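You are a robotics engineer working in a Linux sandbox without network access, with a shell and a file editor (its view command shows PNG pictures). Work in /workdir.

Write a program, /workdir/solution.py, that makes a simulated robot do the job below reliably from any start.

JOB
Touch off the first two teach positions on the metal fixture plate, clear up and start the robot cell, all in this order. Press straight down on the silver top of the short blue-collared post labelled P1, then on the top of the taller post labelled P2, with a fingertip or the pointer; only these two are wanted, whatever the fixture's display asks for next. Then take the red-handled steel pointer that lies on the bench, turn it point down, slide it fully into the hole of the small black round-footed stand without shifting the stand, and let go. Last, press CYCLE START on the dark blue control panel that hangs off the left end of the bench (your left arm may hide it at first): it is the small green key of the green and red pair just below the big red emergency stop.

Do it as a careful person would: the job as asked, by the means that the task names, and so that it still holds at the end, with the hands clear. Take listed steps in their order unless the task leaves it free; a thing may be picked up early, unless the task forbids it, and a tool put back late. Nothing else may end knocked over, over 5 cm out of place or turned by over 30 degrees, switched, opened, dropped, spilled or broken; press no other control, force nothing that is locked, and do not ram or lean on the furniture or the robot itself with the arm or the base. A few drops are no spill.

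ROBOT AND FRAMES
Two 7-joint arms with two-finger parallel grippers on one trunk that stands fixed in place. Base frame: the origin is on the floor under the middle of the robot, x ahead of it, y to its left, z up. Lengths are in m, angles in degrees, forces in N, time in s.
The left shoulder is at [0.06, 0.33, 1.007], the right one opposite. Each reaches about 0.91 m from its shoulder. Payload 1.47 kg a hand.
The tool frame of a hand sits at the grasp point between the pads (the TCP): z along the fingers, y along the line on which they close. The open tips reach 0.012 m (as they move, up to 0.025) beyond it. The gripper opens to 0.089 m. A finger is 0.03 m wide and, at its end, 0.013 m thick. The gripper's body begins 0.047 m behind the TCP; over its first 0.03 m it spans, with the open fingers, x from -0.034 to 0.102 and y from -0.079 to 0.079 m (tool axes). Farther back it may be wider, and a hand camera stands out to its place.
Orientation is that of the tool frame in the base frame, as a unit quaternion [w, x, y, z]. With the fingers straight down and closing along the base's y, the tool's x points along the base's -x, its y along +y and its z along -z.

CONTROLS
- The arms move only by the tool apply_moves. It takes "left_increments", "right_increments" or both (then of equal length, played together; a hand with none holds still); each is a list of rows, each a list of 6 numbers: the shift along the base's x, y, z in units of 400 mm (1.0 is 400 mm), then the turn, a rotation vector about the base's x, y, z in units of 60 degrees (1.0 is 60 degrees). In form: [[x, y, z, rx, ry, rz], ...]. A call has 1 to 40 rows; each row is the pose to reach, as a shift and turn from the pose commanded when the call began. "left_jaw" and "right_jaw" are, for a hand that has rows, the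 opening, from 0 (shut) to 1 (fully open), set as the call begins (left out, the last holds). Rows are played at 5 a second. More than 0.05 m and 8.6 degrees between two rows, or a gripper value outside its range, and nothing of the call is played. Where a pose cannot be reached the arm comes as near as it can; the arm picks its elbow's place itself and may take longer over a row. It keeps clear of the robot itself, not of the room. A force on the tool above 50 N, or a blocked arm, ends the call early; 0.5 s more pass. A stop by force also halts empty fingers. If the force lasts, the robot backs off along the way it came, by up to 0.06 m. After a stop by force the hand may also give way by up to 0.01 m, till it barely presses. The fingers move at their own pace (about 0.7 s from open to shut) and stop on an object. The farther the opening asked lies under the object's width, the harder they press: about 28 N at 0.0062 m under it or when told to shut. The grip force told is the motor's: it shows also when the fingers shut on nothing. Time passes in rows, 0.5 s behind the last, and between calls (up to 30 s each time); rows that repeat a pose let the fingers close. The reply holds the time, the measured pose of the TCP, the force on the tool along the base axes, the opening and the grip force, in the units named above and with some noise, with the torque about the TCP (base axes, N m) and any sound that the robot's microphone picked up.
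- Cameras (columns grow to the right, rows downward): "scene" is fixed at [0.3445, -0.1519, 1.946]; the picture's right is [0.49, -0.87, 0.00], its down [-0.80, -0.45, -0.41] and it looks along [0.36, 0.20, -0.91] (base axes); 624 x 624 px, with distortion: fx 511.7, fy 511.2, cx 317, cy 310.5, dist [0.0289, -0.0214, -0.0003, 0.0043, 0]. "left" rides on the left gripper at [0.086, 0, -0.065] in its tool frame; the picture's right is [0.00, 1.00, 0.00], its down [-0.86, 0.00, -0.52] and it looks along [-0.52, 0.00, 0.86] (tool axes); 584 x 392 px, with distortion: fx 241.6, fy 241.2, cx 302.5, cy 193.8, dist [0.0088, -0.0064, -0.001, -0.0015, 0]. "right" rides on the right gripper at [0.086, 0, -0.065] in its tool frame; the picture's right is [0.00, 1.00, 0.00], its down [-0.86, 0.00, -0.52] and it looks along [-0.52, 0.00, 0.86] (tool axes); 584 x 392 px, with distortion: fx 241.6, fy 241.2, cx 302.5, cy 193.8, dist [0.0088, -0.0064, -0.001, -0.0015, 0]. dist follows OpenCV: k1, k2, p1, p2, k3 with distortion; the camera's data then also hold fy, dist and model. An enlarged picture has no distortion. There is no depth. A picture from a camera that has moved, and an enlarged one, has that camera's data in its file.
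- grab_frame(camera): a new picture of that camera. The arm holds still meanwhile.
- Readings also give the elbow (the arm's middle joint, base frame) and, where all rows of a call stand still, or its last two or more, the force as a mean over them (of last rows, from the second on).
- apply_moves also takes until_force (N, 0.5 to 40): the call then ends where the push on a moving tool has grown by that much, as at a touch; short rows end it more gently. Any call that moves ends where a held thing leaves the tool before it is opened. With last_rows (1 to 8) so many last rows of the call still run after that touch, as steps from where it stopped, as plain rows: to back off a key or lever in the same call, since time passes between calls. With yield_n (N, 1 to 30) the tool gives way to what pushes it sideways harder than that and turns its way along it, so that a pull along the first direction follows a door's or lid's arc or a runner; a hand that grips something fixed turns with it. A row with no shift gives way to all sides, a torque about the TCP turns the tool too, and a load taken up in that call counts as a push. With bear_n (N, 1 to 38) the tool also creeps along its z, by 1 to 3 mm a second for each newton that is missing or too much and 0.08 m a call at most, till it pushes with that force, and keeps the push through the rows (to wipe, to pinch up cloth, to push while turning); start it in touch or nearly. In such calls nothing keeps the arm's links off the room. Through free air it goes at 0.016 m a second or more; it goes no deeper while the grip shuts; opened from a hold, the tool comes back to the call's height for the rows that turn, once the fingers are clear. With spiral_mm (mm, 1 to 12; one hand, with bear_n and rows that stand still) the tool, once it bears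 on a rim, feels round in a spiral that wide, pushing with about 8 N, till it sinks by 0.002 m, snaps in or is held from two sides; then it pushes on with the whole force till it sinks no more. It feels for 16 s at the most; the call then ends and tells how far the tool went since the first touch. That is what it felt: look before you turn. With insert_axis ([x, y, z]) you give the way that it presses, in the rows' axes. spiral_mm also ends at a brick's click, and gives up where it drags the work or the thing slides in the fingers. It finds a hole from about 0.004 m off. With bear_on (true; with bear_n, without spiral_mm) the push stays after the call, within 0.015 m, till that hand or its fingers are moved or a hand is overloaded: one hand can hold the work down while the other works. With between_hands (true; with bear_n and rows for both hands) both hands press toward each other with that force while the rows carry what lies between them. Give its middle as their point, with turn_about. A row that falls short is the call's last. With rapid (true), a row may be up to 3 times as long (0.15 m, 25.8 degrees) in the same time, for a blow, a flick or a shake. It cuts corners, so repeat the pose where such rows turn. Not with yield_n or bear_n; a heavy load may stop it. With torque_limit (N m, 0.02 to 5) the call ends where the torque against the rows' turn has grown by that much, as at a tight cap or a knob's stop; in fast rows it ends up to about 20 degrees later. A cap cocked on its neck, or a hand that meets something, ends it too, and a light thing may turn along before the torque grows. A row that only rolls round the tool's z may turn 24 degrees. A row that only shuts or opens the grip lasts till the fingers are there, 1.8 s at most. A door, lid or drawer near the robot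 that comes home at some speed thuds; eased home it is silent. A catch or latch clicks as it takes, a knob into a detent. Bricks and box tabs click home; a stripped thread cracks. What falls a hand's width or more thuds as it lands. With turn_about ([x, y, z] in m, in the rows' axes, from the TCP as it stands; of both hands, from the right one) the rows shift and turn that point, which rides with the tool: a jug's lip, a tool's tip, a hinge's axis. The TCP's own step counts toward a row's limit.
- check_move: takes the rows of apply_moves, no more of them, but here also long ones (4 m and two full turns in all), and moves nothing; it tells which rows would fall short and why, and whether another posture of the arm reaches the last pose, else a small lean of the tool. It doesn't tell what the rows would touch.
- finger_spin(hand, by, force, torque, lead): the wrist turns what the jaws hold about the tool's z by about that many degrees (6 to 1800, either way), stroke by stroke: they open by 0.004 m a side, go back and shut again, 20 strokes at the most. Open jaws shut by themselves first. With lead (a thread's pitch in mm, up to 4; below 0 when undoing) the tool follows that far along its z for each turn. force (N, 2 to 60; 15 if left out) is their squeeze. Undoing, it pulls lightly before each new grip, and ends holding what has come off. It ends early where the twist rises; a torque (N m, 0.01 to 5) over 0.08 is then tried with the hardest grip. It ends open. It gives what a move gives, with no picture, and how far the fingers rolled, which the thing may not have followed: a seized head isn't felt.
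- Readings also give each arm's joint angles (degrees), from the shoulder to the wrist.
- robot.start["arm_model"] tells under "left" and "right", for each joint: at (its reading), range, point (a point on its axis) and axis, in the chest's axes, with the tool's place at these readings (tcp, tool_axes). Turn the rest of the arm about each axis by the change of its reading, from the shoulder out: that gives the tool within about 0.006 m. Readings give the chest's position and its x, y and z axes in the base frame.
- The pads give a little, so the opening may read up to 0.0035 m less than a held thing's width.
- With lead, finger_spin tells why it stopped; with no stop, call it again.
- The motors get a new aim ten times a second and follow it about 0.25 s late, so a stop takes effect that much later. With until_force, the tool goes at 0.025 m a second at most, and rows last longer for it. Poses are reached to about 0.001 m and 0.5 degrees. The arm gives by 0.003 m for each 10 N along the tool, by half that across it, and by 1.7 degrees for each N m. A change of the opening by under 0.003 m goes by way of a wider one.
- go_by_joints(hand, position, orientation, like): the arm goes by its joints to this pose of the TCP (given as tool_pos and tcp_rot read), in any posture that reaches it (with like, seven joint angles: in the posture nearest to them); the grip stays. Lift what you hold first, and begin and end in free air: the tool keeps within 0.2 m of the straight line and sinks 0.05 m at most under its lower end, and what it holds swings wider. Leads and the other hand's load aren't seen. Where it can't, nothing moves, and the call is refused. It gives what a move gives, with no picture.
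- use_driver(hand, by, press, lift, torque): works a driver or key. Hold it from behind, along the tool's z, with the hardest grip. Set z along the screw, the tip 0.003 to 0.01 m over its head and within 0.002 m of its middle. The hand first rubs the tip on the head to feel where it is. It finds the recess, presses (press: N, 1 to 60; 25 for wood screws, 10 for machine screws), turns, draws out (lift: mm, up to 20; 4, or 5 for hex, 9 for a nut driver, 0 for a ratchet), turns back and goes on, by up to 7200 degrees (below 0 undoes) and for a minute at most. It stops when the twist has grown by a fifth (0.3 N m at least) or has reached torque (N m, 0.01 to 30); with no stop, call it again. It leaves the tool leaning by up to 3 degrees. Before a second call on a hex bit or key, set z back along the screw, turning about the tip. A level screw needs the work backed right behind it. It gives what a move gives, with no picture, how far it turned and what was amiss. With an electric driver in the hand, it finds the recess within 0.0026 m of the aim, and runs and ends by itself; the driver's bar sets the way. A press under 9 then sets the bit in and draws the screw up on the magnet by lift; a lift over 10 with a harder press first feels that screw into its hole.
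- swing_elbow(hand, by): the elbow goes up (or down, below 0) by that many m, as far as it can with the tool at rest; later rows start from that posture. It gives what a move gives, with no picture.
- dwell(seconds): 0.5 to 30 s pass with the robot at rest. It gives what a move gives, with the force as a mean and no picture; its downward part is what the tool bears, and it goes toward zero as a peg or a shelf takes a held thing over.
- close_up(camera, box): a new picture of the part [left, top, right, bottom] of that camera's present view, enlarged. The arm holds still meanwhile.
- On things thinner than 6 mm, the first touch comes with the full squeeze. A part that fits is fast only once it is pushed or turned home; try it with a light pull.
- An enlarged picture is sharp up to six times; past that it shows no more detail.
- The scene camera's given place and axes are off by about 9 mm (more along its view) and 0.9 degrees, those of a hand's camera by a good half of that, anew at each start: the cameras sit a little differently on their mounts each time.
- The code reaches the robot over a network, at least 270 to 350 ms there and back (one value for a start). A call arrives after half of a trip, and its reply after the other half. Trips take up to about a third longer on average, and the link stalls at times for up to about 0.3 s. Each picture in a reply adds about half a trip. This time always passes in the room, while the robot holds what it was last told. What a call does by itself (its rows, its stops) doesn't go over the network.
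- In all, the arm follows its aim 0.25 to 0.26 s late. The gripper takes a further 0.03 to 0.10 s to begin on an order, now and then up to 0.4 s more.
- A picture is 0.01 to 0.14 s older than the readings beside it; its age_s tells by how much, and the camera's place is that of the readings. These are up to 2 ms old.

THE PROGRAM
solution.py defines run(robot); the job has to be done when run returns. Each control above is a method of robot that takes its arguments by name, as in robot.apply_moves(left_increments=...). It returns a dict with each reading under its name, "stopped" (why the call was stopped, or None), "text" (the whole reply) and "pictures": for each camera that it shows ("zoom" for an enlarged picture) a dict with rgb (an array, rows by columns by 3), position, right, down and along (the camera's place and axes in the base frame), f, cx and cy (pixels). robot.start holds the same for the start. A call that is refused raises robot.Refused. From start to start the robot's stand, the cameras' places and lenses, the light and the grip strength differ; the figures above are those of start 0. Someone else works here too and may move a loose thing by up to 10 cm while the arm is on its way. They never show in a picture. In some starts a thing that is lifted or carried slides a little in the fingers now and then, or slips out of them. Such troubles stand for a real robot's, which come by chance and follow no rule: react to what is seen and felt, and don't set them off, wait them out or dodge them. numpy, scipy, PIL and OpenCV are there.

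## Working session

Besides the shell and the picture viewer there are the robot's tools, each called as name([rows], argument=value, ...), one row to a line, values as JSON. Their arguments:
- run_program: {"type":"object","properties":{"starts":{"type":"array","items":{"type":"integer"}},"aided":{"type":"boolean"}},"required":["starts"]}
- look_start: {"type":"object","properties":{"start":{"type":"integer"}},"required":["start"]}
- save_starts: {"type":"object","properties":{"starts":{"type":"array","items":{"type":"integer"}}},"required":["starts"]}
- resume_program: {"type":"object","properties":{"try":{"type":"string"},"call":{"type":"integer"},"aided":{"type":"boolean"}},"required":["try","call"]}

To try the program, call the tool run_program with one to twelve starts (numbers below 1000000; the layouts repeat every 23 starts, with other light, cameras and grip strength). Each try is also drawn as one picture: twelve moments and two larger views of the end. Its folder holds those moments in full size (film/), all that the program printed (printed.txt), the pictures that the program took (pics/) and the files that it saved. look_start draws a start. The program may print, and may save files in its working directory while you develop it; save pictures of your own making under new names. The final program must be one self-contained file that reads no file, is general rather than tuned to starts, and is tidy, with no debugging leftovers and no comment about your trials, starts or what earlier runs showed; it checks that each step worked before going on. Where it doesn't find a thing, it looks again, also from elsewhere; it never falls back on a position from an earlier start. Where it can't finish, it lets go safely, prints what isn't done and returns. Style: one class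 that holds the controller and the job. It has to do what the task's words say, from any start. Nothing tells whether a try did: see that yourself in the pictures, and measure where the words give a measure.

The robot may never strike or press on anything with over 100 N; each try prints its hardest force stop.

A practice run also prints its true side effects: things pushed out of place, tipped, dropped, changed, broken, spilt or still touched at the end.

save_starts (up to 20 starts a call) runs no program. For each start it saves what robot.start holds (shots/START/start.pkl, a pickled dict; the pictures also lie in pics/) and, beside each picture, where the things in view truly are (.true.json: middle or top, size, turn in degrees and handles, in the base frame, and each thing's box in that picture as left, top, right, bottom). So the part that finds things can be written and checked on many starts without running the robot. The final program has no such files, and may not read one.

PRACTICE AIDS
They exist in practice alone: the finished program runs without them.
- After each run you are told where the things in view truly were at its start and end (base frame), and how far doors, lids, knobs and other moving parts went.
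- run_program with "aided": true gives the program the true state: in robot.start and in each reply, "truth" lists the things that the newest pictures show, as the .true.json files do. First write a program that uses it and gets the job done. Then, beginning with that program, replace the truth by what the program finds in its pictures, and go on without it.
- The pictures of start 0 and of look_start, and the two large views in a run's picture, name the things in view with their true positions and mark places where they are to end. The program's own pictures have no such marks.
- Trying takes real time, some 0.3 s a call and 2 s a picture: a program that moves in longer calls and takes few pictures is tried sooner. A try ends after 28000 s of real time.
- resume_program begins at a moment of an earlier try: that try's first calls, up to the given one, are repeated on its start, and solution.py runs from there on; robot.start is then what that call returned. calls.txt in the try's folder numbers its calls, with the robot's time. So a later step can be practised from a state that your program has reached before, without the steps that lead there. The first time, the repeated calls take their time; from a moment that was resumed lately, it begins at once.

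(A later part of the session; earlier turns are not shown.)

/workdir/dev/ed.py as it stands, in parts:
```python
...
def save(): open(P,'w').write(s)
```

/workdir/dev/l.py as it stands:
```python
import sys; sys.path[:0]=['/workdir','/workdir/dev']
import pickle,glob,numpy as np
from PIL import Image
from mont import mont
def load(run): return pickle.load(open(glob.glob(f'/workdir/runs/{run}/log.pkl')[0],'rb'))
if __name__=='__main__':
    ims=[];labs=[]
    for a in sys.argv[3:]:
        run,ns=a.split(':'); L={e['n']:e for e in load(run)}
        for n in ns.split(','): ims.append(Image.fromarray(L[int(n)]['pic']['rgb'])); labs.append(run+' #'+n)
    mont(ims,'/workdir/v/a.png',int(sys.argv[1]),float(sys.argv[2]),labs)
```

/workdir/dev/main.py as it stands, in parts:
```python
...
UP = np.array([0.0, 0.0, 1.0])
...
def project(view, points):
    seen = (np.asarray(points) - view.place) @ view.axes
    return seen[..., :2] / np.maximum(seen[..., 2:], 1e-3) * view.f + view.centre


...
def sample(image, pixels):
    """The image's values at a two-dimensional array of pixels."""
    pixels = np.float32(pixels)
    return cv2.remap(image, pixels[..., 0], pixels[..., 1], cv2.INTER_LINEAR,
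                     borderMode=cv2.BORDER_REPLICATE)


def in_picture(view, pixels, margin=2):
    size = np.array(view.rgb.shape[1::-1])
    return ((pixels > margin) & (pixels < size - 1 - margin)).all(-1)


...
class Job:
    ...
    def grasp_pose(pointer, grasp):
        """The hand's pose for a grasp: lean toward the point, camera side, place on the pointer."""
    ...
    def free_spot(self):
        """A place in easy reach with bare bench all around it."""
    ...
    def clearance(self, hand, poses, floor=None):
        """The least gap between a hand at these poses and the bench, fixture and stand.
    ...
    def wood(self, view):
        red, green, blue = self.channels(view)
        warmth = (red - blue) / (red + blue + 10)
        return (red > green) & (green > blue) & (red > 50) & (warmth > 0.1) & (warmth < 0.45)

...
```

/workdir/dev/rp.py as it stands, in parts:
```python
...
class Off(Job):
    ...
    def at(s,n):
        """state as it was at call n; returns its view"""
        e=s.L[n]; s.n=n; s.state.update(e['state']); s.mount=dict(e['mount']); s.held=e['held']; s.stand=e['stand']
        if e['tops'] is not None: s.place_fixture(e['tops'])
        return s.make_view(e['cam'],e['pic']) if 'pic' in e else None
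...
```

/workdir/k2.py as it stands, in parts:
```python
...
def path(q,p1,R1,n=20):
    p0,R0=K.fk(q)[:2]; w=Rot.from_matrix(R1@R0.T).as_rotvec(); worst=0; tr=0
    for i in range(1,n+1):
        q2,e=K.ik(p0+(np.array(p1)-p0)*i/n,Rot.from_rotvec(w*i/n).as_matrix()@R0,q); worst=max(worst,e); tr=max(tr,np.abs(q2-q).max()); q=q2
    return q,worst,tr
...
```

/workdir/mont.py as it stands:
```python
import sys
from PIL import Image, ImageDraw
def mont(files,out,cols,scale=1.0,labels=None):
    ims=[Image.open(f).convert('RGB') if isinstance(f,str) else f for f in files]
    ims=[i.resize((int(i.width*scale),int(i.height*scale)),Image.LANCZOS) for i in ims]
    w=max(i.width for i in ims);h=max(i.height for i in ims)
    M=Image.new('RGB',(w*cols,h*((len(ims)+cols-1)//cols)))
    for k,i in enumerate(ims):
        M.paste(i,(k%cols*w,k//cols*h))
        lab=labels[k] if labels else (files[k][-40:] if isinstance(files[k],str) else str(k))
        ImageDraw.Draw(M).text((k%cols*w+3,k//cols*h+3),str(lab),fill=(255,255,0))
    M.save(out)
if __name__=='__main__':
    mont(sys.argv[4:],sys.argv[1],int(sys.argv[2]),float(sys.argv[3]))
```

```bash
cd /workdir && sed -n '800,$p' dev/main.py; cat dev/wrap.py; cat mk.sh inj.sh; cat dev/ed.py
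```

```text
            beneath = floor is not None and top + self.tops[0][2] < floor
            some = points[:, local[:, 2] < -0.01] if beneath else points
            aside = np.linalg.norm(np.maximum(np.abs(some[..., :2] - (x, y)) - (half_x, half_y), 0),
                                   axis=-1) - rounding
            above = np.maximum(bottom - some[..., 2], some[..., 2] - top)
            least = min(least, np.hypot(np.maximum(aside, 0), np.maximum(above, 0)).min())
        return least

    # ---------------------------------------------------------------- taking pictures

    def looks(self, hand, poses, here_first=False):
        """Pictures from each of these poses that the hand can get to."""
        if here_first:
            yield self.picture(hand)
        for place, turn in poses:
            if self.travel(hand, place, hand_turn(*turn)):
                yield self.picture(hand)

    def make_view(self, hand, picture):
        """A picture without distortion, with its camera where the calibration puts it."""
        rgb, f = np.asarray(picture['rgb']), picture['f']
        if np.any(picture.get('dist')):
            given = np.array([[f, 0, picture['cx']], [0, picture.get('fy', f), picture['cy']],
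                              [0, 0, 1]])
            square = given.copy()
            square[1, 1] = f
            rgb = cv2.undistort(rgb, given, np.array(picture['dist']), None, square)
        axes = np.column_stack([picture['right'], picture['down'], picture['along']])
        view = SimpleNamespace(rgb=np.float32(rgb), f=f, place=np.array(picture['position']),
                               axes=Rotation.from_matrix(axes).as_matrix(),
                               centre=np.array([picture['cx'], picture['cy']]))
        return self.remounted(view, self.mount[hand])

    @staticmethod
    def remounted(view, mount):
        moved = SimpleNamespace(**vars(view))
        moved.place, moved.axes = view.place + view.axes @ mount[:3], view.axes @ rotation(mount[3:])
        return moved

    def camera(self, hand):
        """The geometry of a hand's camera as it stands now."""
        place, turn = self.pose(hand)
        lens = SimpleNamespace(**vars(self.lens[hand]))
        lens.place, lens.axes = place + turn @ lens.place, turn @ lens.axes
        return self.remounted(lens, self.mount[hand])

    def picture(self, hand):
        return self.make_view(hand, self.call('grab_frame', camera=hand)['pictures'][hand])

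    def close_up(self, hand, pixels, margin):
        """An enlarged picture that takes in these pixels with a margin."""
        size = np.array(self.lens[hand].rgb.shape[1::-1])
        pixels = np.clip(pixels, 0, size)
        low, high = pixels.min(0) - margin, pixels.max(0) + margin
        half = size * np.clip(((high - low) / size).max(), 1 / 6, 1) / 2
        middle = np.clip((low + high) / 2, half, size - half)
        box = [int(round(edge)) for edge in np.r_[middle - half, middle + half]]
        return self.make_view(hand, self.call('close_up', camera=hand, box=box)['pictures']['zoom'])

    def close_up_of(self, hand, points, margin):
        return self.close_up(hand, project(self.camera(hand), points), margin)

    def calibrate(self, hand, sights, points, range_error):
        """Adjust the camera's mount and the sighted points together. None if they disagree.

        A sight is a view, the index of a point, and where that view alone puts the point.
        """
        if any(sum(sight[1] == index for sight in sights) < 3 for index in range(len(points))):
            return None

        def misfit(x):
            errors = [x[:3] / 0.005, x[3:6] / 0.6, x[6:7] / 0.05]
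            for view, index, alone in sights:
                point, moved = x[7 + 3 * index:10 + 3 * index], self.remounted(view, x[:6])
                distance = np.linalg.norm(point - moved.place)
                errors.append((project(moved, point) - project(view, alone))
                              * distance / view.f / 0.0002)
                errors.append([(distance / np.linalg.norm(alone - view.place) - 1 - x[6])
                               / range_error])
            return np.concatenate(errors)

        result = least_squares(misfit, np.r_[np.zeros(7), np.ravel(points)], x_scale='jac')
        if np.sqrt(np.mean(result.fun ** 2)) > 4:
            return None
        self.mount[hand] = self.mount[hand] + result.x[:6]
        return result.x[7:].reshape(-1, 3)

    # ---------------------------------------------------------------- reading pictures

    @staticmethod
    def channels(view):
        return cv2.GaussianBlur(view.rgb, (0, 0), 0.7).transpose(2, 0, 1)

    def redness(self, view):
        red, green, _ = self.channels(view)
        return np.clip(((red - green) / (red + green + 12) - 0.2) / 0.25, 0, 1)

    def blue_spots(self, view):
        red, _, blue = self.channels(view)
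        blueness = np.uint8(100 + 100 * (blue - red) / (blue + red + 20))
        return blueness > np.maximum(cv2.medianBlur(blueness, 21) + 10, 116)

    def wood(self, view):
        red, green, blue = self.channels(view)
        warmth = (red - blue) / (red + blue + 10)
        return (red > green) & (green > blue) & (red > 50) & (warmth > 0.1) & (warmth < 0.45)

    def darkness(self, view):
        """1 on black things, 0 on what is nearly as bright as the bench."""
        red, wood = self.channels(view)[0], self.wood(view)
        bench = np.median(red[wood]) if wood.any() else 120
        return np.clip((0.7 - red / bench) / 0.4, 0, 1)

    @staticmethod
    def on_level(view, pixels, height):
        ways = rays(view, pixels)
        return view.place + ways * (height - view.place[2]) / np.minimum(ways[..., 2:], -1e-3)

    def rings(self, view):
        """The middles of the rings engraved on the posts' tops, ranged by their size."""
        grey = self.channels(view).mean(0)
        ground = cv2.morphologyEx(grey, cv2.MORPH_CLOSE,
                                  cv2.getStructuringElement(cv2.MORPH_ELLIPSE, (11, 11)))
        ink = 1 - grey / (ground + 1)
        tops = []
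        for blob in [blob for level in (0.12, 0.2, 0.3) for blob in blobs(ink > level, 80, 8000)]:
            ways = rays(view, blob)
            if ways[:, 2].max() > -0.2:
                continue
            flat, weight = ways[:, :2] / -ways[:, 2:], ink[blob[:, 1], blob[:, 0]]
            terms = np.linalg.lstsq(np.c_[2 * flat, np.ones(len(flat))] * weight[:, None],
                                    (flat ** 2).sum(1) * weight, rcond=None)[0]
            middle = terms[:2]
            radius = np.sqrt(terms[2] + middle @ middle)
            sectors = np.unique(np.floor(np.arctan2(*(flat - middle).T) * 12 / np.pi))
            if np.linalg.norm(flat - middle, axis=1).std() < 0.05 * radius and len(sectors) >= 20:
                top = view.place + np.r_[middle, -1] * RING_RADIUS / radius
                if all(np.linalg.norm(project(view, top) - project(view, other)) > 10
                       for other in tops):
                    tops.append(top)
        return tops

    @staticmethod
    def signature(image):
        small = cv2.resize(np.float32(image), (16, 24), interpolation=cv2.INTER_AREA)
        small = cv2.GaussianBlur(small, (0, 0), 0.7).ravel()
        return unit(small - small.mean() + 1e-9)

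    def draw_digit(self, strokes):
        lines = [np.int32(np.array(stroke) * (64, 96)) for stroke in strokes]
        return self.signature(cv2.polylines(np.zeros((96, 64), np.uint8), lines, False, 255, 15))

    def read_label(self, view, top):
        """The digit after the P inside the ring on a post's top, or None."""
        across, down = np.meshgrid(*[np.linspace(-1, 1, 97)] * 2)
        inside = np.hypot(across, down) < 0.88
        best = (0.75, None)
        for angle in range(-40, 41, 10):
            points = top + RING_RADIUS * (across[..., None] * heading(angle - 90)
                                          - down[..., None] * heading(angle))
            patch = sample(view.rgb.mean(2), project(view, points))
            dark, bright = np.percentile(patch[inside], [4, 60])
            ink = np.clip((bright - patch) / (bright - dark + 1e-6), 0, 1) * inside
            letters = blobs(ink > 0.5, 100, 3000)
            if len(letters) == 2:
                last = max(letters, key=lambda letter: letter[:, 0].mean())
                (left, upper), (right, lower) = last.min(0), last.max(0) + 1
                seen = self.signature(ink[upper:lower, left:right])
                best = max(best, *[(seen @ drawn, digit) for digit, drawn in self.digits.items()],
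                           key=lambda match: match[0])
        return best[1]

    @staticmethod
    def outline(view, shape, body):
        """Points of a turned part on its outline (in its own axes), and their normals in view."""
        origin, axes = body
        angles = np.linspace(0, 2 * np.pi, 96, endpoint=False)
        circle = np.c_[np.cos(angles), np.sin(angles), 0 * angles]
        hulls, edges = [], []
        for piece in shape:
            local = np.concatenate([radius * circle + along * UP for along, radius in piece])
            pixels = project(view, origin + local @ axes.T)
            corners = cv2.convexHull(np.float32(pixels), returnPoints=False).ravel()
            corners = np.r_[corners, corners[0]]
            sides = np.diff(pixels[corners], axis=0)
            arc = np.r_[0, np.cumsum(np.linalg.norm(sides, axis=1))]
            marks = np.linspace(0, arc[-1], int(np.clip(arc[-1] / 4, 40, 300)), endpoint=False)
            points = np.column_stack([np.interp(marks, arc, column) for column in local[corners].T])
            normals = unit(sides[np.searchsorted(arc, marks, 'right') - 1, ::-1] * (1, -1))
            hulls.append(np.float32(pixels[corners]))
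            edges.append((points, normals))
        for index, (points, normals) in enumerate(edges):
            outside = project(view, origin + points @ axes.T) + normals
            free = [all(cv2.pointPolygonTest(hull, tuple(map(float, pixel)), False) < 0
                        for hull in hulls[:index] + hulls[index + 1:]) for pixel in outside]
            edges[index] = points[free], normals[free]
        if shape is POINTER:
            facing = circle[circle @ unit((view.place - origin) @ axes * (1, 1, 0)) > 0.6][::2]
            seam = 0.0085 * facing + HANDLE_LENGTH * UP
            onward = np.diff(project(view, origin + np.array([seam, seam + 0.001 * UP]) @ axes.T),
                             axis=0)[0]
            edges.append((seam, unit(onward)))
        points, normals = [np.concatenate(column) for column in zip(*edges)]
        seen = in_picture(view, project(view, origin + points @ axes.T))
        return points[seen], normals[seen]

    def edges_near(self, view, shape, body, image, reach):
        """For each point of the outline, the strongest edge within reach along its normal.

        In a colour image any edge counts, in a grey one only a fall from inside to outside.
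        """
        points, normals = self.outline(view, shape, body)
        if not len(points):
            return points, normals, np.zeros(0), np.zeros(0, bool)
        offsets = np.arange(-reach - 1, reach + 1.01, 0.5)
        pixels = project(view, body[0] + points @ body[1].T)
        profile = sample(image, pixels[:, None] + offsets[:, None] * normals[:, None])
        fall, offsets = profile[:, :-4] - profile[:, 4:], offsets[2:-2]
        fall = np.linalg.norm(fall, axis=2) / 60 if image.ndim == 3 else fall
        peak, where = fall.max(1, keepdims=True), offsets[fall.argmax(1), None]
        weight = (np.maximum(fall - peak / 2, 0) + 1e-9) * (np.abs(offsets - where) < 2.1)
        return points, normals, weight @ offsets / weight.sum(1), peak[:, 0] > 0.2

    def fit(self, views, shape, guess, spread, reaches, tint):
        """Move a turned part until its outline lies on the edges in the views.

        spread is how far it may shift along, and turn about, its own axes (0 holds it fast).
        Far searches go by tint, the part's colour; near ones by any edge.
        """
        def placed(x):
            x = x * spread
            return guess[0] + guess[1] @ x[:3], guess[1] @ rotation((x[3], x[4], 0))

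        def misfit(x):
            origin, axes = placed(x)
            return np.concatenate([x] + [((project(view, origin + points @ axes.T) - found)
                                          * normals).sum(1)
                                         for view, points, normals, found in matches])

        x = np.zeros(5)
        tints = [tint(view) for view in views]
        for reach in reaches:
            matches, body = [], placed(x)
            for view, tinted in zip(views, tints):
                points, normals, offsets, strong = self.edges_near(
                    view, shape, body, tinted if reach > 5 else view.rgb, reach)
                found = project(view, body[0] + points @ body[1].T) + offsets[:, None] * normals
                matches.append((view, points[strong], normals[strong], found[strong]))
            x = least_squares(misfit, x, loss='cauchy', f_scale=max(0.5, reach / 4), max_nfev=25).x
        return placed(x)

    def support(self, view, shape, body, tint):
        """The share of the outline with the part's colour just inside it and not outside."""
        _, _, _, strong = self.edges_near(view, shape, body, tint(view), 2)
        return strong.sum() / max(len(strong), 40)

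    def edge_support(self, views, shape, body):
        """The share of the outline that lies right on an edge."""
        hits = []
        for view in views:
            _, _, offsets, strong = self.edges_near(view, shape, body, view.rgb, 3)
            hits += list(strong & (np.abs(offsets) < 1))
        return sum(hits) / max(len(hits), 40)


def run(robot):
    Job(robot).run()


# ===================== development tracing (not part of the final program)
import pickle as _pk, functools as _ft, traceback as _tb, time as _tm
np.set_printoptions(precision=4, suppress=True, linewidth=200)
_T = open('trace.txt', 'w'); _LOG = []; _D = [0]; _N = [0]; _STACK = []
def _fmt(x):
    if isinstance(x, np.ndarray):
        if x.shape == (3, 3):
            a = Job.swing_twist('right', x); return 'R(%.0f,%.0f,%.0f)' % (a[2], np.hypot(*a[:2]), bearing(a))
        return str(x.round(4).tolist()) if x.size <= 9 else f'arr{x.shape}'
    if isinstance(x, (tuple, list)): return '(' + ','.join(_fmt(y) for y in x[:6]) + ')'
    if isinstance(x, SimpleNamespace): return 'view%s' % getattr(x, 'n', '')
    if isinstance(x, (float, np.floating)): return '%.4g' % x
    if callable(x): return ''
    return str(x)[:60]
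def _wrap(name):
    fn = getattr(Job, name)
    @_ft.wraps(fn)
    def w(self, *a, **k):
        pad = ' ' * _D[0]
        args = ' '.join(_fmt(x) for x in a if x is not POINTER and x is not STAND)
        leaf = name in ('support', 'edge_support', 'read_label', 'rings', 'in_reach', 'key_pairs', 'free_spot')
        if not leaf: _T.write(f'{pad}{name} {args[:150]}\n')
        _D[0] += 1; _STACK.append(name)
        try: r = fn(self, *a, **k)
        finally: _D[0] -= 1; _STACK.pop()
        if leaf or r is not None: _T.write(f'{pad}={name} {_fmt(r)}\n')
        if name in ('measure_stand', 'measure_held', 'measure_posts', 'measure_keys'):
            _T.write(f'{pad} stand {_fmt(self.stand)} held {_fmt(self.held)} tops {_fmt(self.tops)} mount {_fmt(list(self.mount.values()))}\n')
        _T.flush(); return r
    setattr(Job, name, w)
for _n in ('find_posts measure_posts touch_off collar_lit press stow_pointer find_stand measure_stand find_pointer spot_pointer approach pick_up '
           'free_spot lay_down measure_held seen_handle has_slid insert fits_stand hover slide_in pointer_in_stand start_cycle find_start_key '
           'measure_keys key_pairs travel in_reach calibrate read_label support let_go').split():
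    if hasattr(Job, _n): _wrap(_n)
_call = Job.call
def _logged(self, control, **k):
    r = _call(self, control, **k); _N[0] += 1
    s = {a: b for a, b in self.state.items() if a not in ('pictures', 'arm_model')}
    e = dict(n=_N[0], control=control, state=s, stack=list(_STACK), mount=dict(self.mount), held=self.held, stand=self.stand, tops=self.tops, bench=self.bench)
    line = f'#{_N[0]} t{s["time"]:.0f} {control}'
    if control in ('grab_frame', 'close_up'):
        e['cam'] = k['camera']; e['pic'] = r['pictures']['zoom' if control == 'close_up' else k['camera']]; e['box'] = k.get('box')
        for t in r.get('truth', []) or []:
            if t['name'] == 'teach pointer' and 'centre' in t and control == 'grab_frame': line += f' TRUE {t["centre"]} {t.get("yaw")}'
    else:
        h = 'left' if 'left_increments' in k or k.get('hand') == 'left' else 'right'
        line += f' {h[0]} {s[h+"_tool_pos"]} F{s[h+"_contact_force"]} w{s[h+"_gripper_width"]} el{s[h+"_elbow"][2]:.2f} j7 {s[h+"_joint angles"][6]:.0f}'
        if r['stopped']: line += ' STOP ' + str(r['stopped'])[:70]
        for w in ('click', 'thud', 'left the tool', 'short'):
            if w in r['text']: line += ' <' + w + '>'
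    _LOG.append(e); _T.write(' ' * _D[0] + line + '\n'); _T.flush(); return r
Job.call = _logged
_mv = Job.make_view
def _numbered(self, hand, picture):
    v = _mv(self, hand, picture); v.n = _N[0]; return v
Job.make_view = _numbered
def run(robot):
    try: Job(robot).run()
    except Exception: print(_tb.format_exc()[-900:]); raise
    finally:
        _pk.dump(_LOG, open('log.pkl', 'wb')); print('calls', _N[0], 't', _LOG[-1]['state']['time'])
#!/bin/sh
cd /workdir; cat dev/main.py dev/wrap.py $1 > solution.py; python3 -c "import solution"
#!/bin/sh
cd /workdir; (echo "SEED,PLACINGS,DROPS,DROP_AT=$1"; cat dev/t_inj.py) > /tmp/inj.py; ./mk.sh /tmp/inj.py; sed -i 's/for _ in range(16):/for _ in range(40):/' solution.py
P='/workdir/dev/main.py'
s=open(P).read()
def rep(a,b):
    global s
    assert s.count(a)==1,(s.count(a),a)
    s=s.replace(a,b)
def cut(a,b,new):
    """replace from the start of a up to the start of b"""
    global s
    assert s.count(a)==1,(s.count(a),a); i=s.index(a); j=s.index(b,i); s=s[:i]+new+s[j:]
def save(): open(P,'w').write(s)
```

```bash
cd /workdir && ls runs | tail -12 && grep -n "approach\|lay_down\|free_spot\|=pick_up" runs/016_start14/trace.txt | head -40; cat dev/rp.py; cat dev/t_inj.py; cat dev/t_slide.py
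```

```text
013_start17
013_start18
013_start9
014_start19
014_start20
015_start12
015_start13
015_start14
016_start14
017_start15
017_start16
017_start21
122:  approach ([0.4298, -0.3156, 0.8577],[0.0011, 1.0, -0.0])
128:  =approach ((40,1,0.038),True)
141: =pick_up True
144:  =free_spot [0.43, -0.06, 0.8488]
167: lay_down 
168:  =free_spot [0.43, -0.06, 0.8488]
187:  approach ([0.4169, -0.1317, 0.8577],[0.1797, 0.9837, -0.0])
192:  =approach ((40,1,0.038),True)
205: =pick_up True
208:  =free_spot [0.43, -0.06, 0.8488]
250: lay_down 
251:  =free_spot [0.43, -0.06, 0.8488]
271:  approach ([0.4178, -0.1322, 0.8577],[0.1788, 0.9839, 0.0])
276:  =approach ((40,1,0.038),True)
289: =pick_up True
292:  =free_spot [0.43, -0.06, 0.8488]
314: lay_down 
315:  =free_spot [0.43, -0.06, 0.8488]
334:  approach ([0.4217, -0.1075, 0.8577],[0.1751, 0.9846, -0.0])
339:  =approach ((40,1,0.038),True)
352: =pick_up True
355:  =free_spot [0.43, -0.06, 0.8488]
411: lay_down 
412:  =free_spot [0.43, -0.06, 0.8488]
431:  approach ([0.4181, -0.1323, 0.8577],[0.1801, 0.9837, -0.0])
436:  =approach ((40,1,0.038),True)
449: =pick_up True
452:  =free_spot [0.43, -0.06, 0.8488]
618: lay_down 
619:  =free_spot [0.43, -0.06, 0.8488]
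639:  approach ([0.417, -0.1333, 0.8577],[0.1802, 0.9836, 0.0])
644:  =approach ((0,1,0.055),False)
657: =pick_up False
658: lay_down 
659:  =free_spot [0.43, -0.06, 0.8488]
677:  approach ([0.4176, -0.1313, 0.8577],[0.1824, 0.9832, 0.0])
682:  =approach ((0,1,0.055),False)
695: =pick_up False
696: lay_down 
697:  =free_spot [0.43, -0.06, 0.8488]
"""offline access to traced runs"""
import sys; sys.path[:0]=['/workdir','/workdir/dev']
import pickle,glob,numpy as np,cv2
from main import *
from l import load
from mont import mont
from PIL import Image
np.set_printoptions(precision=4,suppress=True,linewidth=200)
class FR:
    Refused=KeyError
    def __init__(s,L):
        p={h:[e['pic'] for e in L if e['control']=='grab_frame' and e['cam']==h][0] for h in('left','right')}
        s.start=dict(L[0]['state'],pictures=p); s.L=L
class Off(Job):
    def __init__(s,run):
        L=load(run); s.L={e['n']:e for e in L}; s.last=max(s.L)
        r=FR(L)
        for h in('left','right'):
            e=[e for e in L if e['control']=='grab_frame' and e['cam']==h][0]
            for k in('_tool_pos','_tcp_rot'): r.start[h+k]=e['state'][h+k]
        Job.__init__(s,r)
    def at(s,n):
        """state as it was at call n; returns its view"""
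        e=s.L[n]; s.n=n; s.state.update(e['state']); s.mount=dict(e['mount']); s.held=e['held']; s.stand=e['stand']
        if e['tops'] is not None: s.place_fixture(e['tops'])
        return s.make_view(e['cam'],e['pic']) if 'pic' in e else None
    def nxt(s,hand):
        s.n+=1; e=s.L[s.n]; s.state.update(e['state']); return s.make_view(hand,e['pic'])
    def picture(s,hand): return s.nxt(hand)
    def close_up(s,hand,pixels,margin): return s.nxt(hand)
    def truth(s,n,name,key='centre'):
        t=[t for t in s.L[n]['state'].get('truth',[]) if t['name']==name and key in t]; return t[0] if t else None
def over(J,v,shape,body,k=1):
    im=cv2.resize(np.uint8(np.clip(v.rgb*1.3,0,255)),None,fx=k,fy=k,interpolation=cv2.INTER_CUBIC); p,n=J.outline(v,shape,body)
    for q in project(v,body[0]+p@body[1].T): cv2.circle(im,tuple(np.int32(np.round((q+.5)*k-.5))),1,(0,255,0),-1)
    return Image.fromarray(im)

# ---- fault injection (development only)
_rng=np.random.default_rng(SEED); _left=[0,0]
_move=Job.move; _insert=Job.insert; _init=Job.__init__
def _i(self,robot):
    global _rng
    _init(self,robot); _rng=np.random.default_rng(SEED+int(1e4*robot.start['left_tool_pos'][0])); _left[:]=[PLACINGS,DROPS]; self.drop_in=None
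Job.__init__=_i
def _m(self,hand,place,turn=None,**k):
    if hand=='right' and self.held is not None and self.drop_in is not None and 'insert' in _STACK:
        self.drop_in-=1
        if self.drop_in<0:
            self.drop_in=None; w=self.increment(hand,place,self.pose(hand)[1] if turn is None else turn)*_rng.uniform(0.05,1); p,t=self.pose(hand)
            _move(self,hand,p+0.4*w[:3],rotation(60*w[3:])@t,**k); b,a=self.held_pointer() if self.held is not None else (np.zeros(3),np.zeros(3))
            _T.write(f'INJECT drop tip {_fmt(b+.145*a)} axis {_fmt(a)}\n')
            self.call('apply_moves',right_increments=[[0.]*6]*2,right_jaw=0.3); self.call('apply_moves',right_increments=[[0.]*6]*4,right_jaw=0)
            if self.held is None: return dict(self.state,stopped='left the tool')
    return _move(self,hand,place,turn,**k)
Job.move=_m
def _ins(self):
    if _left[0]>0:
        _left[0]-=1; home=self.tops[0]+np.array([-0.165,0,0]); home[2]=self.bench; butt,axis=self.held
        for _ in range(200):
            spot=home+_rng.uniform(0.04,0.13)*heading(_rng.uniform(0,360)); az=_rng.uniform(-20,180)
            turn=frame(heading(az),-UP)@frame(axis,np.array([0.,0,1])).T; place=spot+HANDLE_RADIUS*UP-turn@(butt+.0725*axis)
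            ends=[spot+k*.0725*heading(az) for k in(-1,1)]
            if min(e[0] for e in ends)<self.tops[0][0]-0.325: continue
            if self.clearance('right',[(place+h*UP,turn) for h in(0.008,0.02,0.04)])>0.004 and self.travel('right',place+0.04*UP,turn,then=place): break
            if self.held is None: return
        _T.write(f'INJECT place {_fmt(spot)} az {az:.0f}\n')
        _move(self,'right',place-0.006*UP,turn,step=0.003,until_force=3); self.set_jaw('right',GRASP_JAW); _move(self,'right',place+0.1*UP)
        next(self.looks('right',BENCH_LOOKS)); return
    if _left[1]>0: _left[1]-=1; self.drop_in=int(_rng.integers(*DROP_AT))
    return _insert(self)
Job.insert=_ins

# ---- slide injection (development only): the real grasp differs from the believed one
_CASES=[(22,0.05),(58,0.025),(30,0.018),(52,0.058),(15,0.03),(65,0.045)]; _todo=[]
_init=Job.__init__; _gp=Job.grasp_pose; _pick=Job.pick_up; _sl=Job.slide_in; _hold=Job.hold
def _i(self,robot): _init(self,robot); _todo[:]=_CASES
Job.__init__=_i
def _g(pointer,grasp): return _gp(pointer,(_todo[0][0],1,_todo[0][1]) if _todo and grasp[0] in(30,40,50) else grasp)
Job.grasp_pose=staticmethod(_g)
def _p(self,pointer):
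    r=_pick(self,pointer)
    if self.held is not None and r and _todo:
        _T.write(f'INJECT slide {_todo.pop(0)}\n'); self.held=(np.array([-0.0437,0,-0.0082]),unit([0.766,0,0.643]))
    return r
Job.pick_up=_p
def _s(self,az):
    b,a=self.held_pointer(); r=self.call('grab_frame',camera='right'); t=[t for t in r['truth'] if t['name']=='teach pointer' and 'centre' in t]
    _T.write(f'INJECT err {((b+.0725*a-t[0]["centre"])*1000).round() if t else None}\n')
    if len(_todo): return True
    return _sl(self,az)
Job.slide_in=_s
```

```bash
cd /workdir && sed -n '452,646p' runs/016_start14/trace.txt | cut -c1-190 | grep -v "^ *#.*close_up\|=support" | head -170
```

```text
  =free_spot [0.43, -0.06, 0.8488]
  travel right [0.4111, -0.0491, 0.9951] R(150,50,-30)
   =in_reach True
   #184 t354 apply_moves r [0.4168, -0.0744, 0.9609] F[0.4, -0.1, -1.4] w0.0179 el1.30 j7 -48
   #185 t357 apply_moves r [0.4112, -0.0501, 0.996] F[0.0, 0.1, -1.1] w0.0179 el1.30 j7 -61
  =travel True
  travel right [0.5279, -0.0592, 1.0212] R(150,50,-30)
   =in_reach True
   #186 t360 apply_moves r [0.5271, -0.0578, 1.0208] F[0.2, 0.0, -1.7] w0.0177 el1.29 j7 -75
  =travel True
  measure_stand [0.5988, -0.1001, 0.8499]
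  =measure_stand True
   stand [0.5991, -0.1003, 0.8496] held ([-0.0437, 0.0, -0.0082],[0.7659, 0.0, 0.6429]) tops [[0.5948, -0.2407, 0.9238], [0.7351, -0.2508, 1.0242]] mount ([0.0, 0.0, 0.0, 0.0, 0.0, 0.0],[-0.
  measure_held 
   #188 t360 grab_frame TRUE [0.528, -0.059, 0.974] 69.0
  =measure_held True
   stand [0.5991, -0.1003, 0.8496] held ([-0.0333, -0.0007, 0.012],[0.9609, 0.0052, 0.2767]) tops [[0.5948, -0.2407, 0.9238], [0.7351, -0.2508, 1.0242]] mount ([0.0, 0.0, 0.0, 0.0, 0.0, 0.0]
  fits_stand -30
  =fits_stand True
  hover -30
   #192 t367 apply_moves r [0.5301, -0.0603, 1.0405] F[-0.4, -0.2, -1.0] w0.0177 el1.29 j7 -57
   #193 t369 apply_moves r [0.5827, -0.0882, 1.0391] F[0.0, -0.8, -1.7] w0.0177 el1.28 j7 -58
   measure_stand [0.5991, -0.1003, 0.8496]
   =measure_stand False
    stand [0.5991, -0.1003, 0.8496] held ([-0.0333, -0.0007, 0.012],[0.9609, 0.0052, 0.2767]) tops [[0.5948, -0.2407, 0.9238], [0.7351, -0.2508, 1.0242]] mount ([0.0, 0.0, 0.0, 0.0, 0.0, 0.0
  =hover False
  travel right [0.5295, -0.0595, 1.0309] R(150,74,-30)
   =in_reach True
   #195 t372 apply_moves r [0.529, -0.0605, 1.0386] F[-0.6, -0.3, -1.3] w0.0177 el1.29 j7 -56
   #196 t373 apply_moves r [0.5291, -0.0602, 1.0317] F[-0.4, 0.3, -1.2] w0.0177 el1.29 j7 -56
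  =travel True
  measure_stand [0.5991, -0.1003, 0.8496]
  =measure_stand True
   stand [0.5999, -0.1006, 0.8492] held ([-0.0333, -0.0007, 0.012],[0.9609, 0.0052, 0.2767]) tops [[0.5948, -0.2407, 0.9238], [0.7351, -0.2508, 1.0242]] mount ([0.0, 0.0, 0.0, 0.0, 0.0, 0.0]
  measure_held 
   #198 t373 grab_frame TRUE [0.547, -0.071, 0.989] 71.0
  =measure_held True
   stand [0.5999, -0.1006, 0.8492] held ([-0.0333, -0.0004, 0.0124],[0.9633, 0.0024, 0.2685]) tops [[0.5948, -0.2407, 0.9238], [0.7351, -0.2508, 1.0242]] mount ([0.0, 0.0, 0.0, 0.0, 0.0, 0.0
  fits_stand -30
  =fits_stand True
  hover -30
   #202 t379 apply_moves r [0.5292, -0.0598, 1.0404] F[-0.3, 0.2, -2.6] w0.0177 el1.29 j7 -56
   #203 t381 apply_moves r [0.5844, -0.0883, 1.0404] F[-0.6, 0.4, -1.1] w0.0177 el1.28 j7 -57
   measure_stand [0.5999, -0.1006, 0.8492]
   =measure_stand False
    stand [0.5999, -0.1006, 0.8492] held ([-0.0333, -0.0004, 0.0124],[0.9633, 0.0024, 0.2685]) tops [[0.5948, -0.2407, 0.9238], [0.7351, -0.2508, 1.0242]] mount ([0.0, 0.0, 0.0, 0.0, 0.0, 0.
  =hover False
  travel right [0.5301, -0.0598, 1.0305] R(150,74,-30)
   =in_reach True
   #205 t384 apply_moves r [0.5298, -0.0592, 1.0312] F[0.0, -0.1, -1.3] w0.0177 el1.29 j7 -55
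  =travel True
  measure_stand [0.5999, -0.1006, 0.8492]
  =measure_stand True
   stand [0.6001, -0.1005, 0.8492] held ([-0.0333, -0.0004, 0.0124],[0.9633, 0.0024, 0.2685]) tops [[0.5948, -0.2407, 0.9238], [0.7351, -0.2508, 1.0242]] mount ([0.0, 0.0, 0.0, 0.0, 0.0, 0.0
  measure_held 
   #207 t384 grab_frame TRUE [0.548, -0.07, 0.989] 71.0
  =measure_held True
   stand [0.6001, -0.1005, 0.8492] held ([-0.0332, -0.0005, 0.0125],[0.9633, 0.0032, 0.2684]) tops [[0.5948, -0.2407, 0.9238], [0.7351, -0.2508, 1.0242]] mount ([0.0, 0.0, 0.0, 0.0, 0.0, 0.0
  fits_stand -30
  =fits_stand True
  hover -30
   #211 t390 apply_moves r [0.5296, -0.06, 1.0412] F[0.0, -0.7, -2.2] w0.0177 el1.29 j7 -56
   #212 t392 apply_moves r [0.5808, -0.0905, 1.0409] F[0.5, 0.0, -1.1] w0.0177 el1.29 j7 -57
   measure_stand [0.6001, -0.1005, 0.8492]
   =measure_stand False
    stand [0.6001, -0.1005, 0.8492] held ([-0.0332, -0.0005, 0.0125],[0.9633, 0.0032, 0.2684]) tops [[0.5948, -0.2407, 0.9238], [0.7351, -0.2508, 1.0242]] mount ([0.0, 0.0, 0.0, 0.0, 0.0, 0.
  =hover False
  travel right [0.5302, -0.0597, 1.0305] R(150,74,-30)
   =in_reach True
   #214 t395 apply_moves r [0.5287, -0.0616, 1.03] F[-0.4, 0.3, -1.4] w0.0177 el1.29 j7 -55
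  =travel True
  measure_stand [0.6001, -0.1005, 0.8492]
  =measure_stand True
   stand [0.5998, -0.1005, 0.8492] held ([-0.0332, -0.0005, 0.0125],[0.9633, 0.0032, 0.2684]) tops [[0.5948, -0.2407, 0.9238], [0.7351, -0.2508, 1.0242]] mount ([0.0, 0.0, 0.0, 0.0, 0.0, 0.0
  measure_held 
   #216 t395 grab_frame TRUE [0.547, -0.072, 0.988] 70.0
  =measure_held True
   stand [0.5998, -0.1005, 0.8492] held ([-0.0333, -0.0002, 0.0123],[0.9629, 0.0012, 0.2697]) tops [[0.5948, -0.2407, 0.9238], [0.7351, -0.2508, 1.0242]] mount ([0.0, 0.0, 0.0, 0.0, 0.0, 0.0
  fits_stand -30
  =fits_stand True
  hover -30
   #220 t401 apply_moves r [0.53, -0.0598, 1.0395] F[-0.2, 0.0, -0.5] w0.0177 el1.29 j7 -56
   #221 t403 apply_moves r [0.5843, -0.0878, 1.0408] F[-0.6, -0.3, -1.1] w0.0177 el1.29 j7 -58
   measure_stand [0.5998, -0.1005, 0.8492]
   =measure_stand False
    stand [0.5998, -0.1005, 0.8492] held ([-0.0333, -0.0002, 0.0123],[0.9629, 0.0012, 0.2697]) tops [[0.5948, -0.2407, 0.9238], [0.7351, -0.2508, 1.0242]] mount ([0.0, 0.0, 0.0, 0.0, 0.0, 0.
  =hover False
  travel right [0.53, -0.0599, 1.0305] R(150,74,-30)
   =in_reach True
   #223 t406 apply_moves r [0.5315, -0.0603, 1.032] F[0.4, 0.3, -1.2] w0.0177 el1.29 j7 -55
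  =travel True
  measure_stand [0.5998, -0.1005, 0.8492]
  =measure_stand False
   stand [0.5998, -0.1005, 0.8492] held ([-0.0333, -0.0002, 0.0123],[0.9629, 0.0012, 0.2697]) tops [[0.5948, -0.2407, 0.9238], [0.7351, -0.2508, 1.0242]] mount ([0.0, 0.0, 0.0, 0.0, 0.0, 0.0
  find_stand 
   travel right (0.42,-0.2,1.18) R(0,32,0)
    =in_reach True
    #225 t411 apply_moves r [0.4931, -0.1089, 1.0811] F[0.2, 0.0, -1.3] w0.0177 el1.30 j7 -16
    #226 t414 apply_moves r [0.4577, -0.1526, 1.1298] F[-0.5, 0.4, -1.6] w0.0177 el1.27 j7 19
    #227 t418 apply_moves r [0.42, -0.1985, 1.1808] F[-0.2, 0.0, -1.5] w0.0177 el1.24 j7 55
   =travel True
   #228 t418 grab_frame TRUE [0.466, -0.199, 1.172] -93.0
   measure_stand [0.5982, -0.1025, 0.8488]
   =measure_stand True
    stand [0.6, -0.101, 0.8495] held ([-0.0333, -0.0002, 0.0123],[0.9629, 0.0012, 0.2697]) tops [[0.5948, -0.2407, 0.9238], [0.7351, -0.2508, 1.0242]] mount ([0.0, 0.0, 0.0, 0.0, 0.0, 0.0],[
  travel right [0.5301, -0.0604, 1.0308] R(150,74,-30)
   =in_reach True
   #230 t423 apply_moves r [0.4559, -0.1535, 1.1287] F[-0.2, 0.1, -0.7] w0.0177 el1.27 j7 20
   #231 t427 apply_moves r [0.4927, -0.1062, 1.0814] F[-0.5, -0.6, -1.6] w0.0177 el1.30 j7 -17
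   #232 t431 apply_moves r [0.5302, -0.0603, 1.0318] F[-0.5, -0.4, -1.6] w0.0177 el1.29 j7 -55
  =travel True
  measure_stand [0.6, -0.101, 0.8495]
  =measure_stand True
   stand [0.6001, -0.1008, 0.8493] held ([-0.0333, -0.0002, 0.0123],[0.9629, 0.0012, 0.2697]) tops [[0.5948, -0.2407, 0.9238], [0.7351, -0.2508, 1.0242]] mount ([0.0, 0.0, 0.0, 0.0, 0.0, 0.0
  measure_held 
   #234 t431 grab_frame TRUE [0.548, -0.071, 0.989] 71.0
  =measure_held True
   stand [0.6001, -0.1008, 0.8493] held ([-0.0331, -0.0004, 0.0126],[0.9631, 0.0004, 0.2692]) tops [[0.5948, -0.2407, 0.9238], [0.7351, -0.2508, 1.0242]] mount ([0.0, 0.0, 0.0, 0.0, 0.0, 0.0
  fits_stand -30
  =fits_stand True
  hover -30
   #238 t437 apply_moves r [0.5307, -0.0606, 1.0401] F[0.6, -1.0, -1.2] w0.0177 el1.29 j7 -56
   #239 t439 apply_moves r [0.5825, -0.0882, 1.0411] F[-0.1, 0.4, -1.2] w0.0177 el1.28 j7 -58
   measure_stand [0.6001, -0.1008, 0.8493]
   =measure_stand False
    stand [0.6001, -0.1008, 0.8493] held ([-0.0331, -0.0004, 0.0126],[0.9631, 0.0004, 0.2692]) tops [[0.5948, -0.2407, 0.9238], [0.7351, -0.2508, 1.0242]] mount ([0.0, 0.0, 0.0, 0.0, 0.0, 0.
  =hover False
 lay_down 
  =free_spot [0.43, -0.06, 0.8488]
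  travel right [0.4228, -0.1034, 0.9187] R(80,16,80)
   =in_reach True
   #241 t443 apply_moves r [0.5007, -0.0964, 1.04] F[-0.4, -1.1, -1.5] w0.0177 el1.30 j7 -49
   #242 t447 apply_moves r [0.4246, -0.1034, 1.0426] F[-1.2, -0.6, 0.1] w0.0177 el1.28 j7 -37
   #243 t449 apply_moves r [0.4224, -0.1046, 0.9179] F[-0.5, 0.0, -1.6] w0.0177 el1.28 j7 -43
  =travel True
  #244 t454 apply_moves r [0.4227, -0.1037, 0.8805] F[-0.2, -0.7, -0.4] w0.0177 el1.29 j7 -48 STOP stopped in row 22 (right hand): the force on the tool changed by as mu
  #245 t456 apply_moves r [0.4229, -0.1036, 0.8821] F[0.0, 0.0, -1.1] w0.0177 el1.29 j7 -48
  #246 t458 apply_moves r [0.4228, -0.1036, 0.8821] F[-0.1, -0.5, -0.4] w0.0353 el1.29 j7 -48
  #247 t460 apply_moves r [0.4228, -0.1038, 0.9615] F[0.9, 0.3, -0.6] w0.0353 el1.28 j7 -41
 find_pointer 
  #248 t460 grab_frame TRUE [0.43, -0.062, 0.859] -10.0
  spot_pointer view248
  =spot_pointer ([0.417, -0.1333, 0.8577],[0.1802, 0.9836, 0.0])
 =find_pointer ([0.417, -0.1333, 0.8577],[0.1802, 0.9836, 0.0])
 pick_up ([0.417, -0.1333, 0.8577],[0.1802, 0.9836, 0.0])
  approach ([0.417, -0.1333, 0.8577],[0.1802, 0.9836, 0.0])
   travel right [0.4269, -0.0792, 0.9232] R(80,0,0)
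    =in_reach True
    #250 t464 apply_moves r [0.4272, -0.0795, 0.9229] F[-0.7, -0.6, -0.5] w0.0353 el1.30 j7 -42
   =travel True
  =approach ((0,1,0.055),False)
  #251 t464 grab_frame TRUE [0.43, -0.062, 0.859] -10.0
  spot_pointer view251
```

```bash
cd /workdir && cat > /tmp/t.py <<'E'
import sys; sys.path[:0]=['/workdir/dev']
from rp import *
J=Off('016_start14'); J.at(248); J.held=None
ptr=(np.array([0.417,-0.1333,0.8577]),np.array([0.1802,0.9836,0.0]))
for g in [(40,1,.038),(30,1,.038),(50,1,.038),(65,1,.045)]:
    p,t=J.grasp_pose(ptr,g); print(g,J.clearance('right',[(p+r*UP,t) for r in (0,.015,.03,.05,.08)],0.8537))
E
python3 /tmp/t.py; grep -n "INJECT" runs/016_start14/trace.txt | head -20; python3 dev/sm.py 017 | cut -c1-220 | head -60
```

```text
(40, 1, 0.038) 0.03312685015399586
(30, 1, 0.038) 0.03805499182441441
(50, 1, 0.038) 0.027191785104751953
(65, 1, 0.045) 0.006638154173291166
142:INJECT slide (22, 0.05)
206:INJECT slide (58, 0.025)
249:INJECT err [-0. -0. -1.]
290:INJECT slide (30, 0.018)
353:INJECT slide (52, 0.058)
450:INJECT slide (15, 0.03)
017_start15 105 F7 prT prT A((40,1,0.038),T) pickT mhT mhT hovT 
   droptip[0.60,-0.14,0.91]axis[0.00,-0.00,-1.0] inT STT prT | Done:
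017_start16 92 F4 prT prT A((40,1,0.038),T) A((40,1,0.038),T) pickT 
   droptip[0.53,-0.07,0.91]axis[0.00,-0.00,-1.0] THUD#65 STF LETGO | Stopp
017_start21 167 F7 prT prT A((40,1,0.038),T) pickT mhT 
   droptip[0.55,-0.07,0.92]axis[0.00,-0.00,-1.0] THUD#69 hovF STF A((0,-1,0.055),F) pickF LAY LOST#92 STOP#92 A((40,1,0.038),T) pickT LOST#109 STOP#109 A((40,1,0.05),T) pickT mhT mhT hovT 
   droptip[0.60,-0.10,0.91]axis[0.00,0.00,-1.0] inT STT prT | Done:
```

```bash
cd /workdir && cat > /tmp/t.py <<'E'
import sys; sys.path[:0]=['/workdir/dev']
from rp import *
ims=[]
for run in ['016_start14','017_start16','017_start21']:
    J=Off(run)
    ov=[n for n,e in J.L.items() if e['control']=='grab_frame' and e['cam']=='right' and e['stack'][-1] in('find_posts','find_stand')]
    print(run,ov)
    J.overviews=[J.at(n) for n in ov[:2]]; J.at(60)
    cells = np.stack(np.meshgrid(np.arange(0.2, 0.8, 0.01), np.arange(-0.55, 0.15, 0.01),[J.bench]), -1)[:, :, 0]
    bare = np.zeros(cells.shape[:2], np.uint8)
    for view in J.overviews:
        pixels = project(view, cells)
        bare |= in_picture(view, pixels) & (sample(np.float32(J.wood(view)), pixels) > 0.5)
        ims.append(Image.fromarray(np.uint8(view.rgb)))
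    b2 = cv2.morphologyEx(bare, cv2.MORPH_CLOSE, np.ones((5, 5), np.uint8))
    im=np.uint8(bare*120+b2*120).T[::-1,::-1]
    ims.append(Image.fromarray(cv2.resize(im,(456,392),interpolation=cv2.INTER_NEAREST)).convert('RGB'))
    print(J.free_spot())
W=Image.new('RGB',(584*3,392*3))
for i,im in enumerate(ims): W.paste(im,(584*(i%3),392*(i//3)))
W.resize((1314,882)).save('v/a.png')
E
python3 /tmp/t.py
```

```text
016_start14 [10, 46, 228]
[ 0.43   -0.06    0.8488]
017_start16 [10, 43]
[ 0.43   -0.07    0.8478]
017_start21 [10, 44]
[ 0.44   -0.04    0.8492]
```

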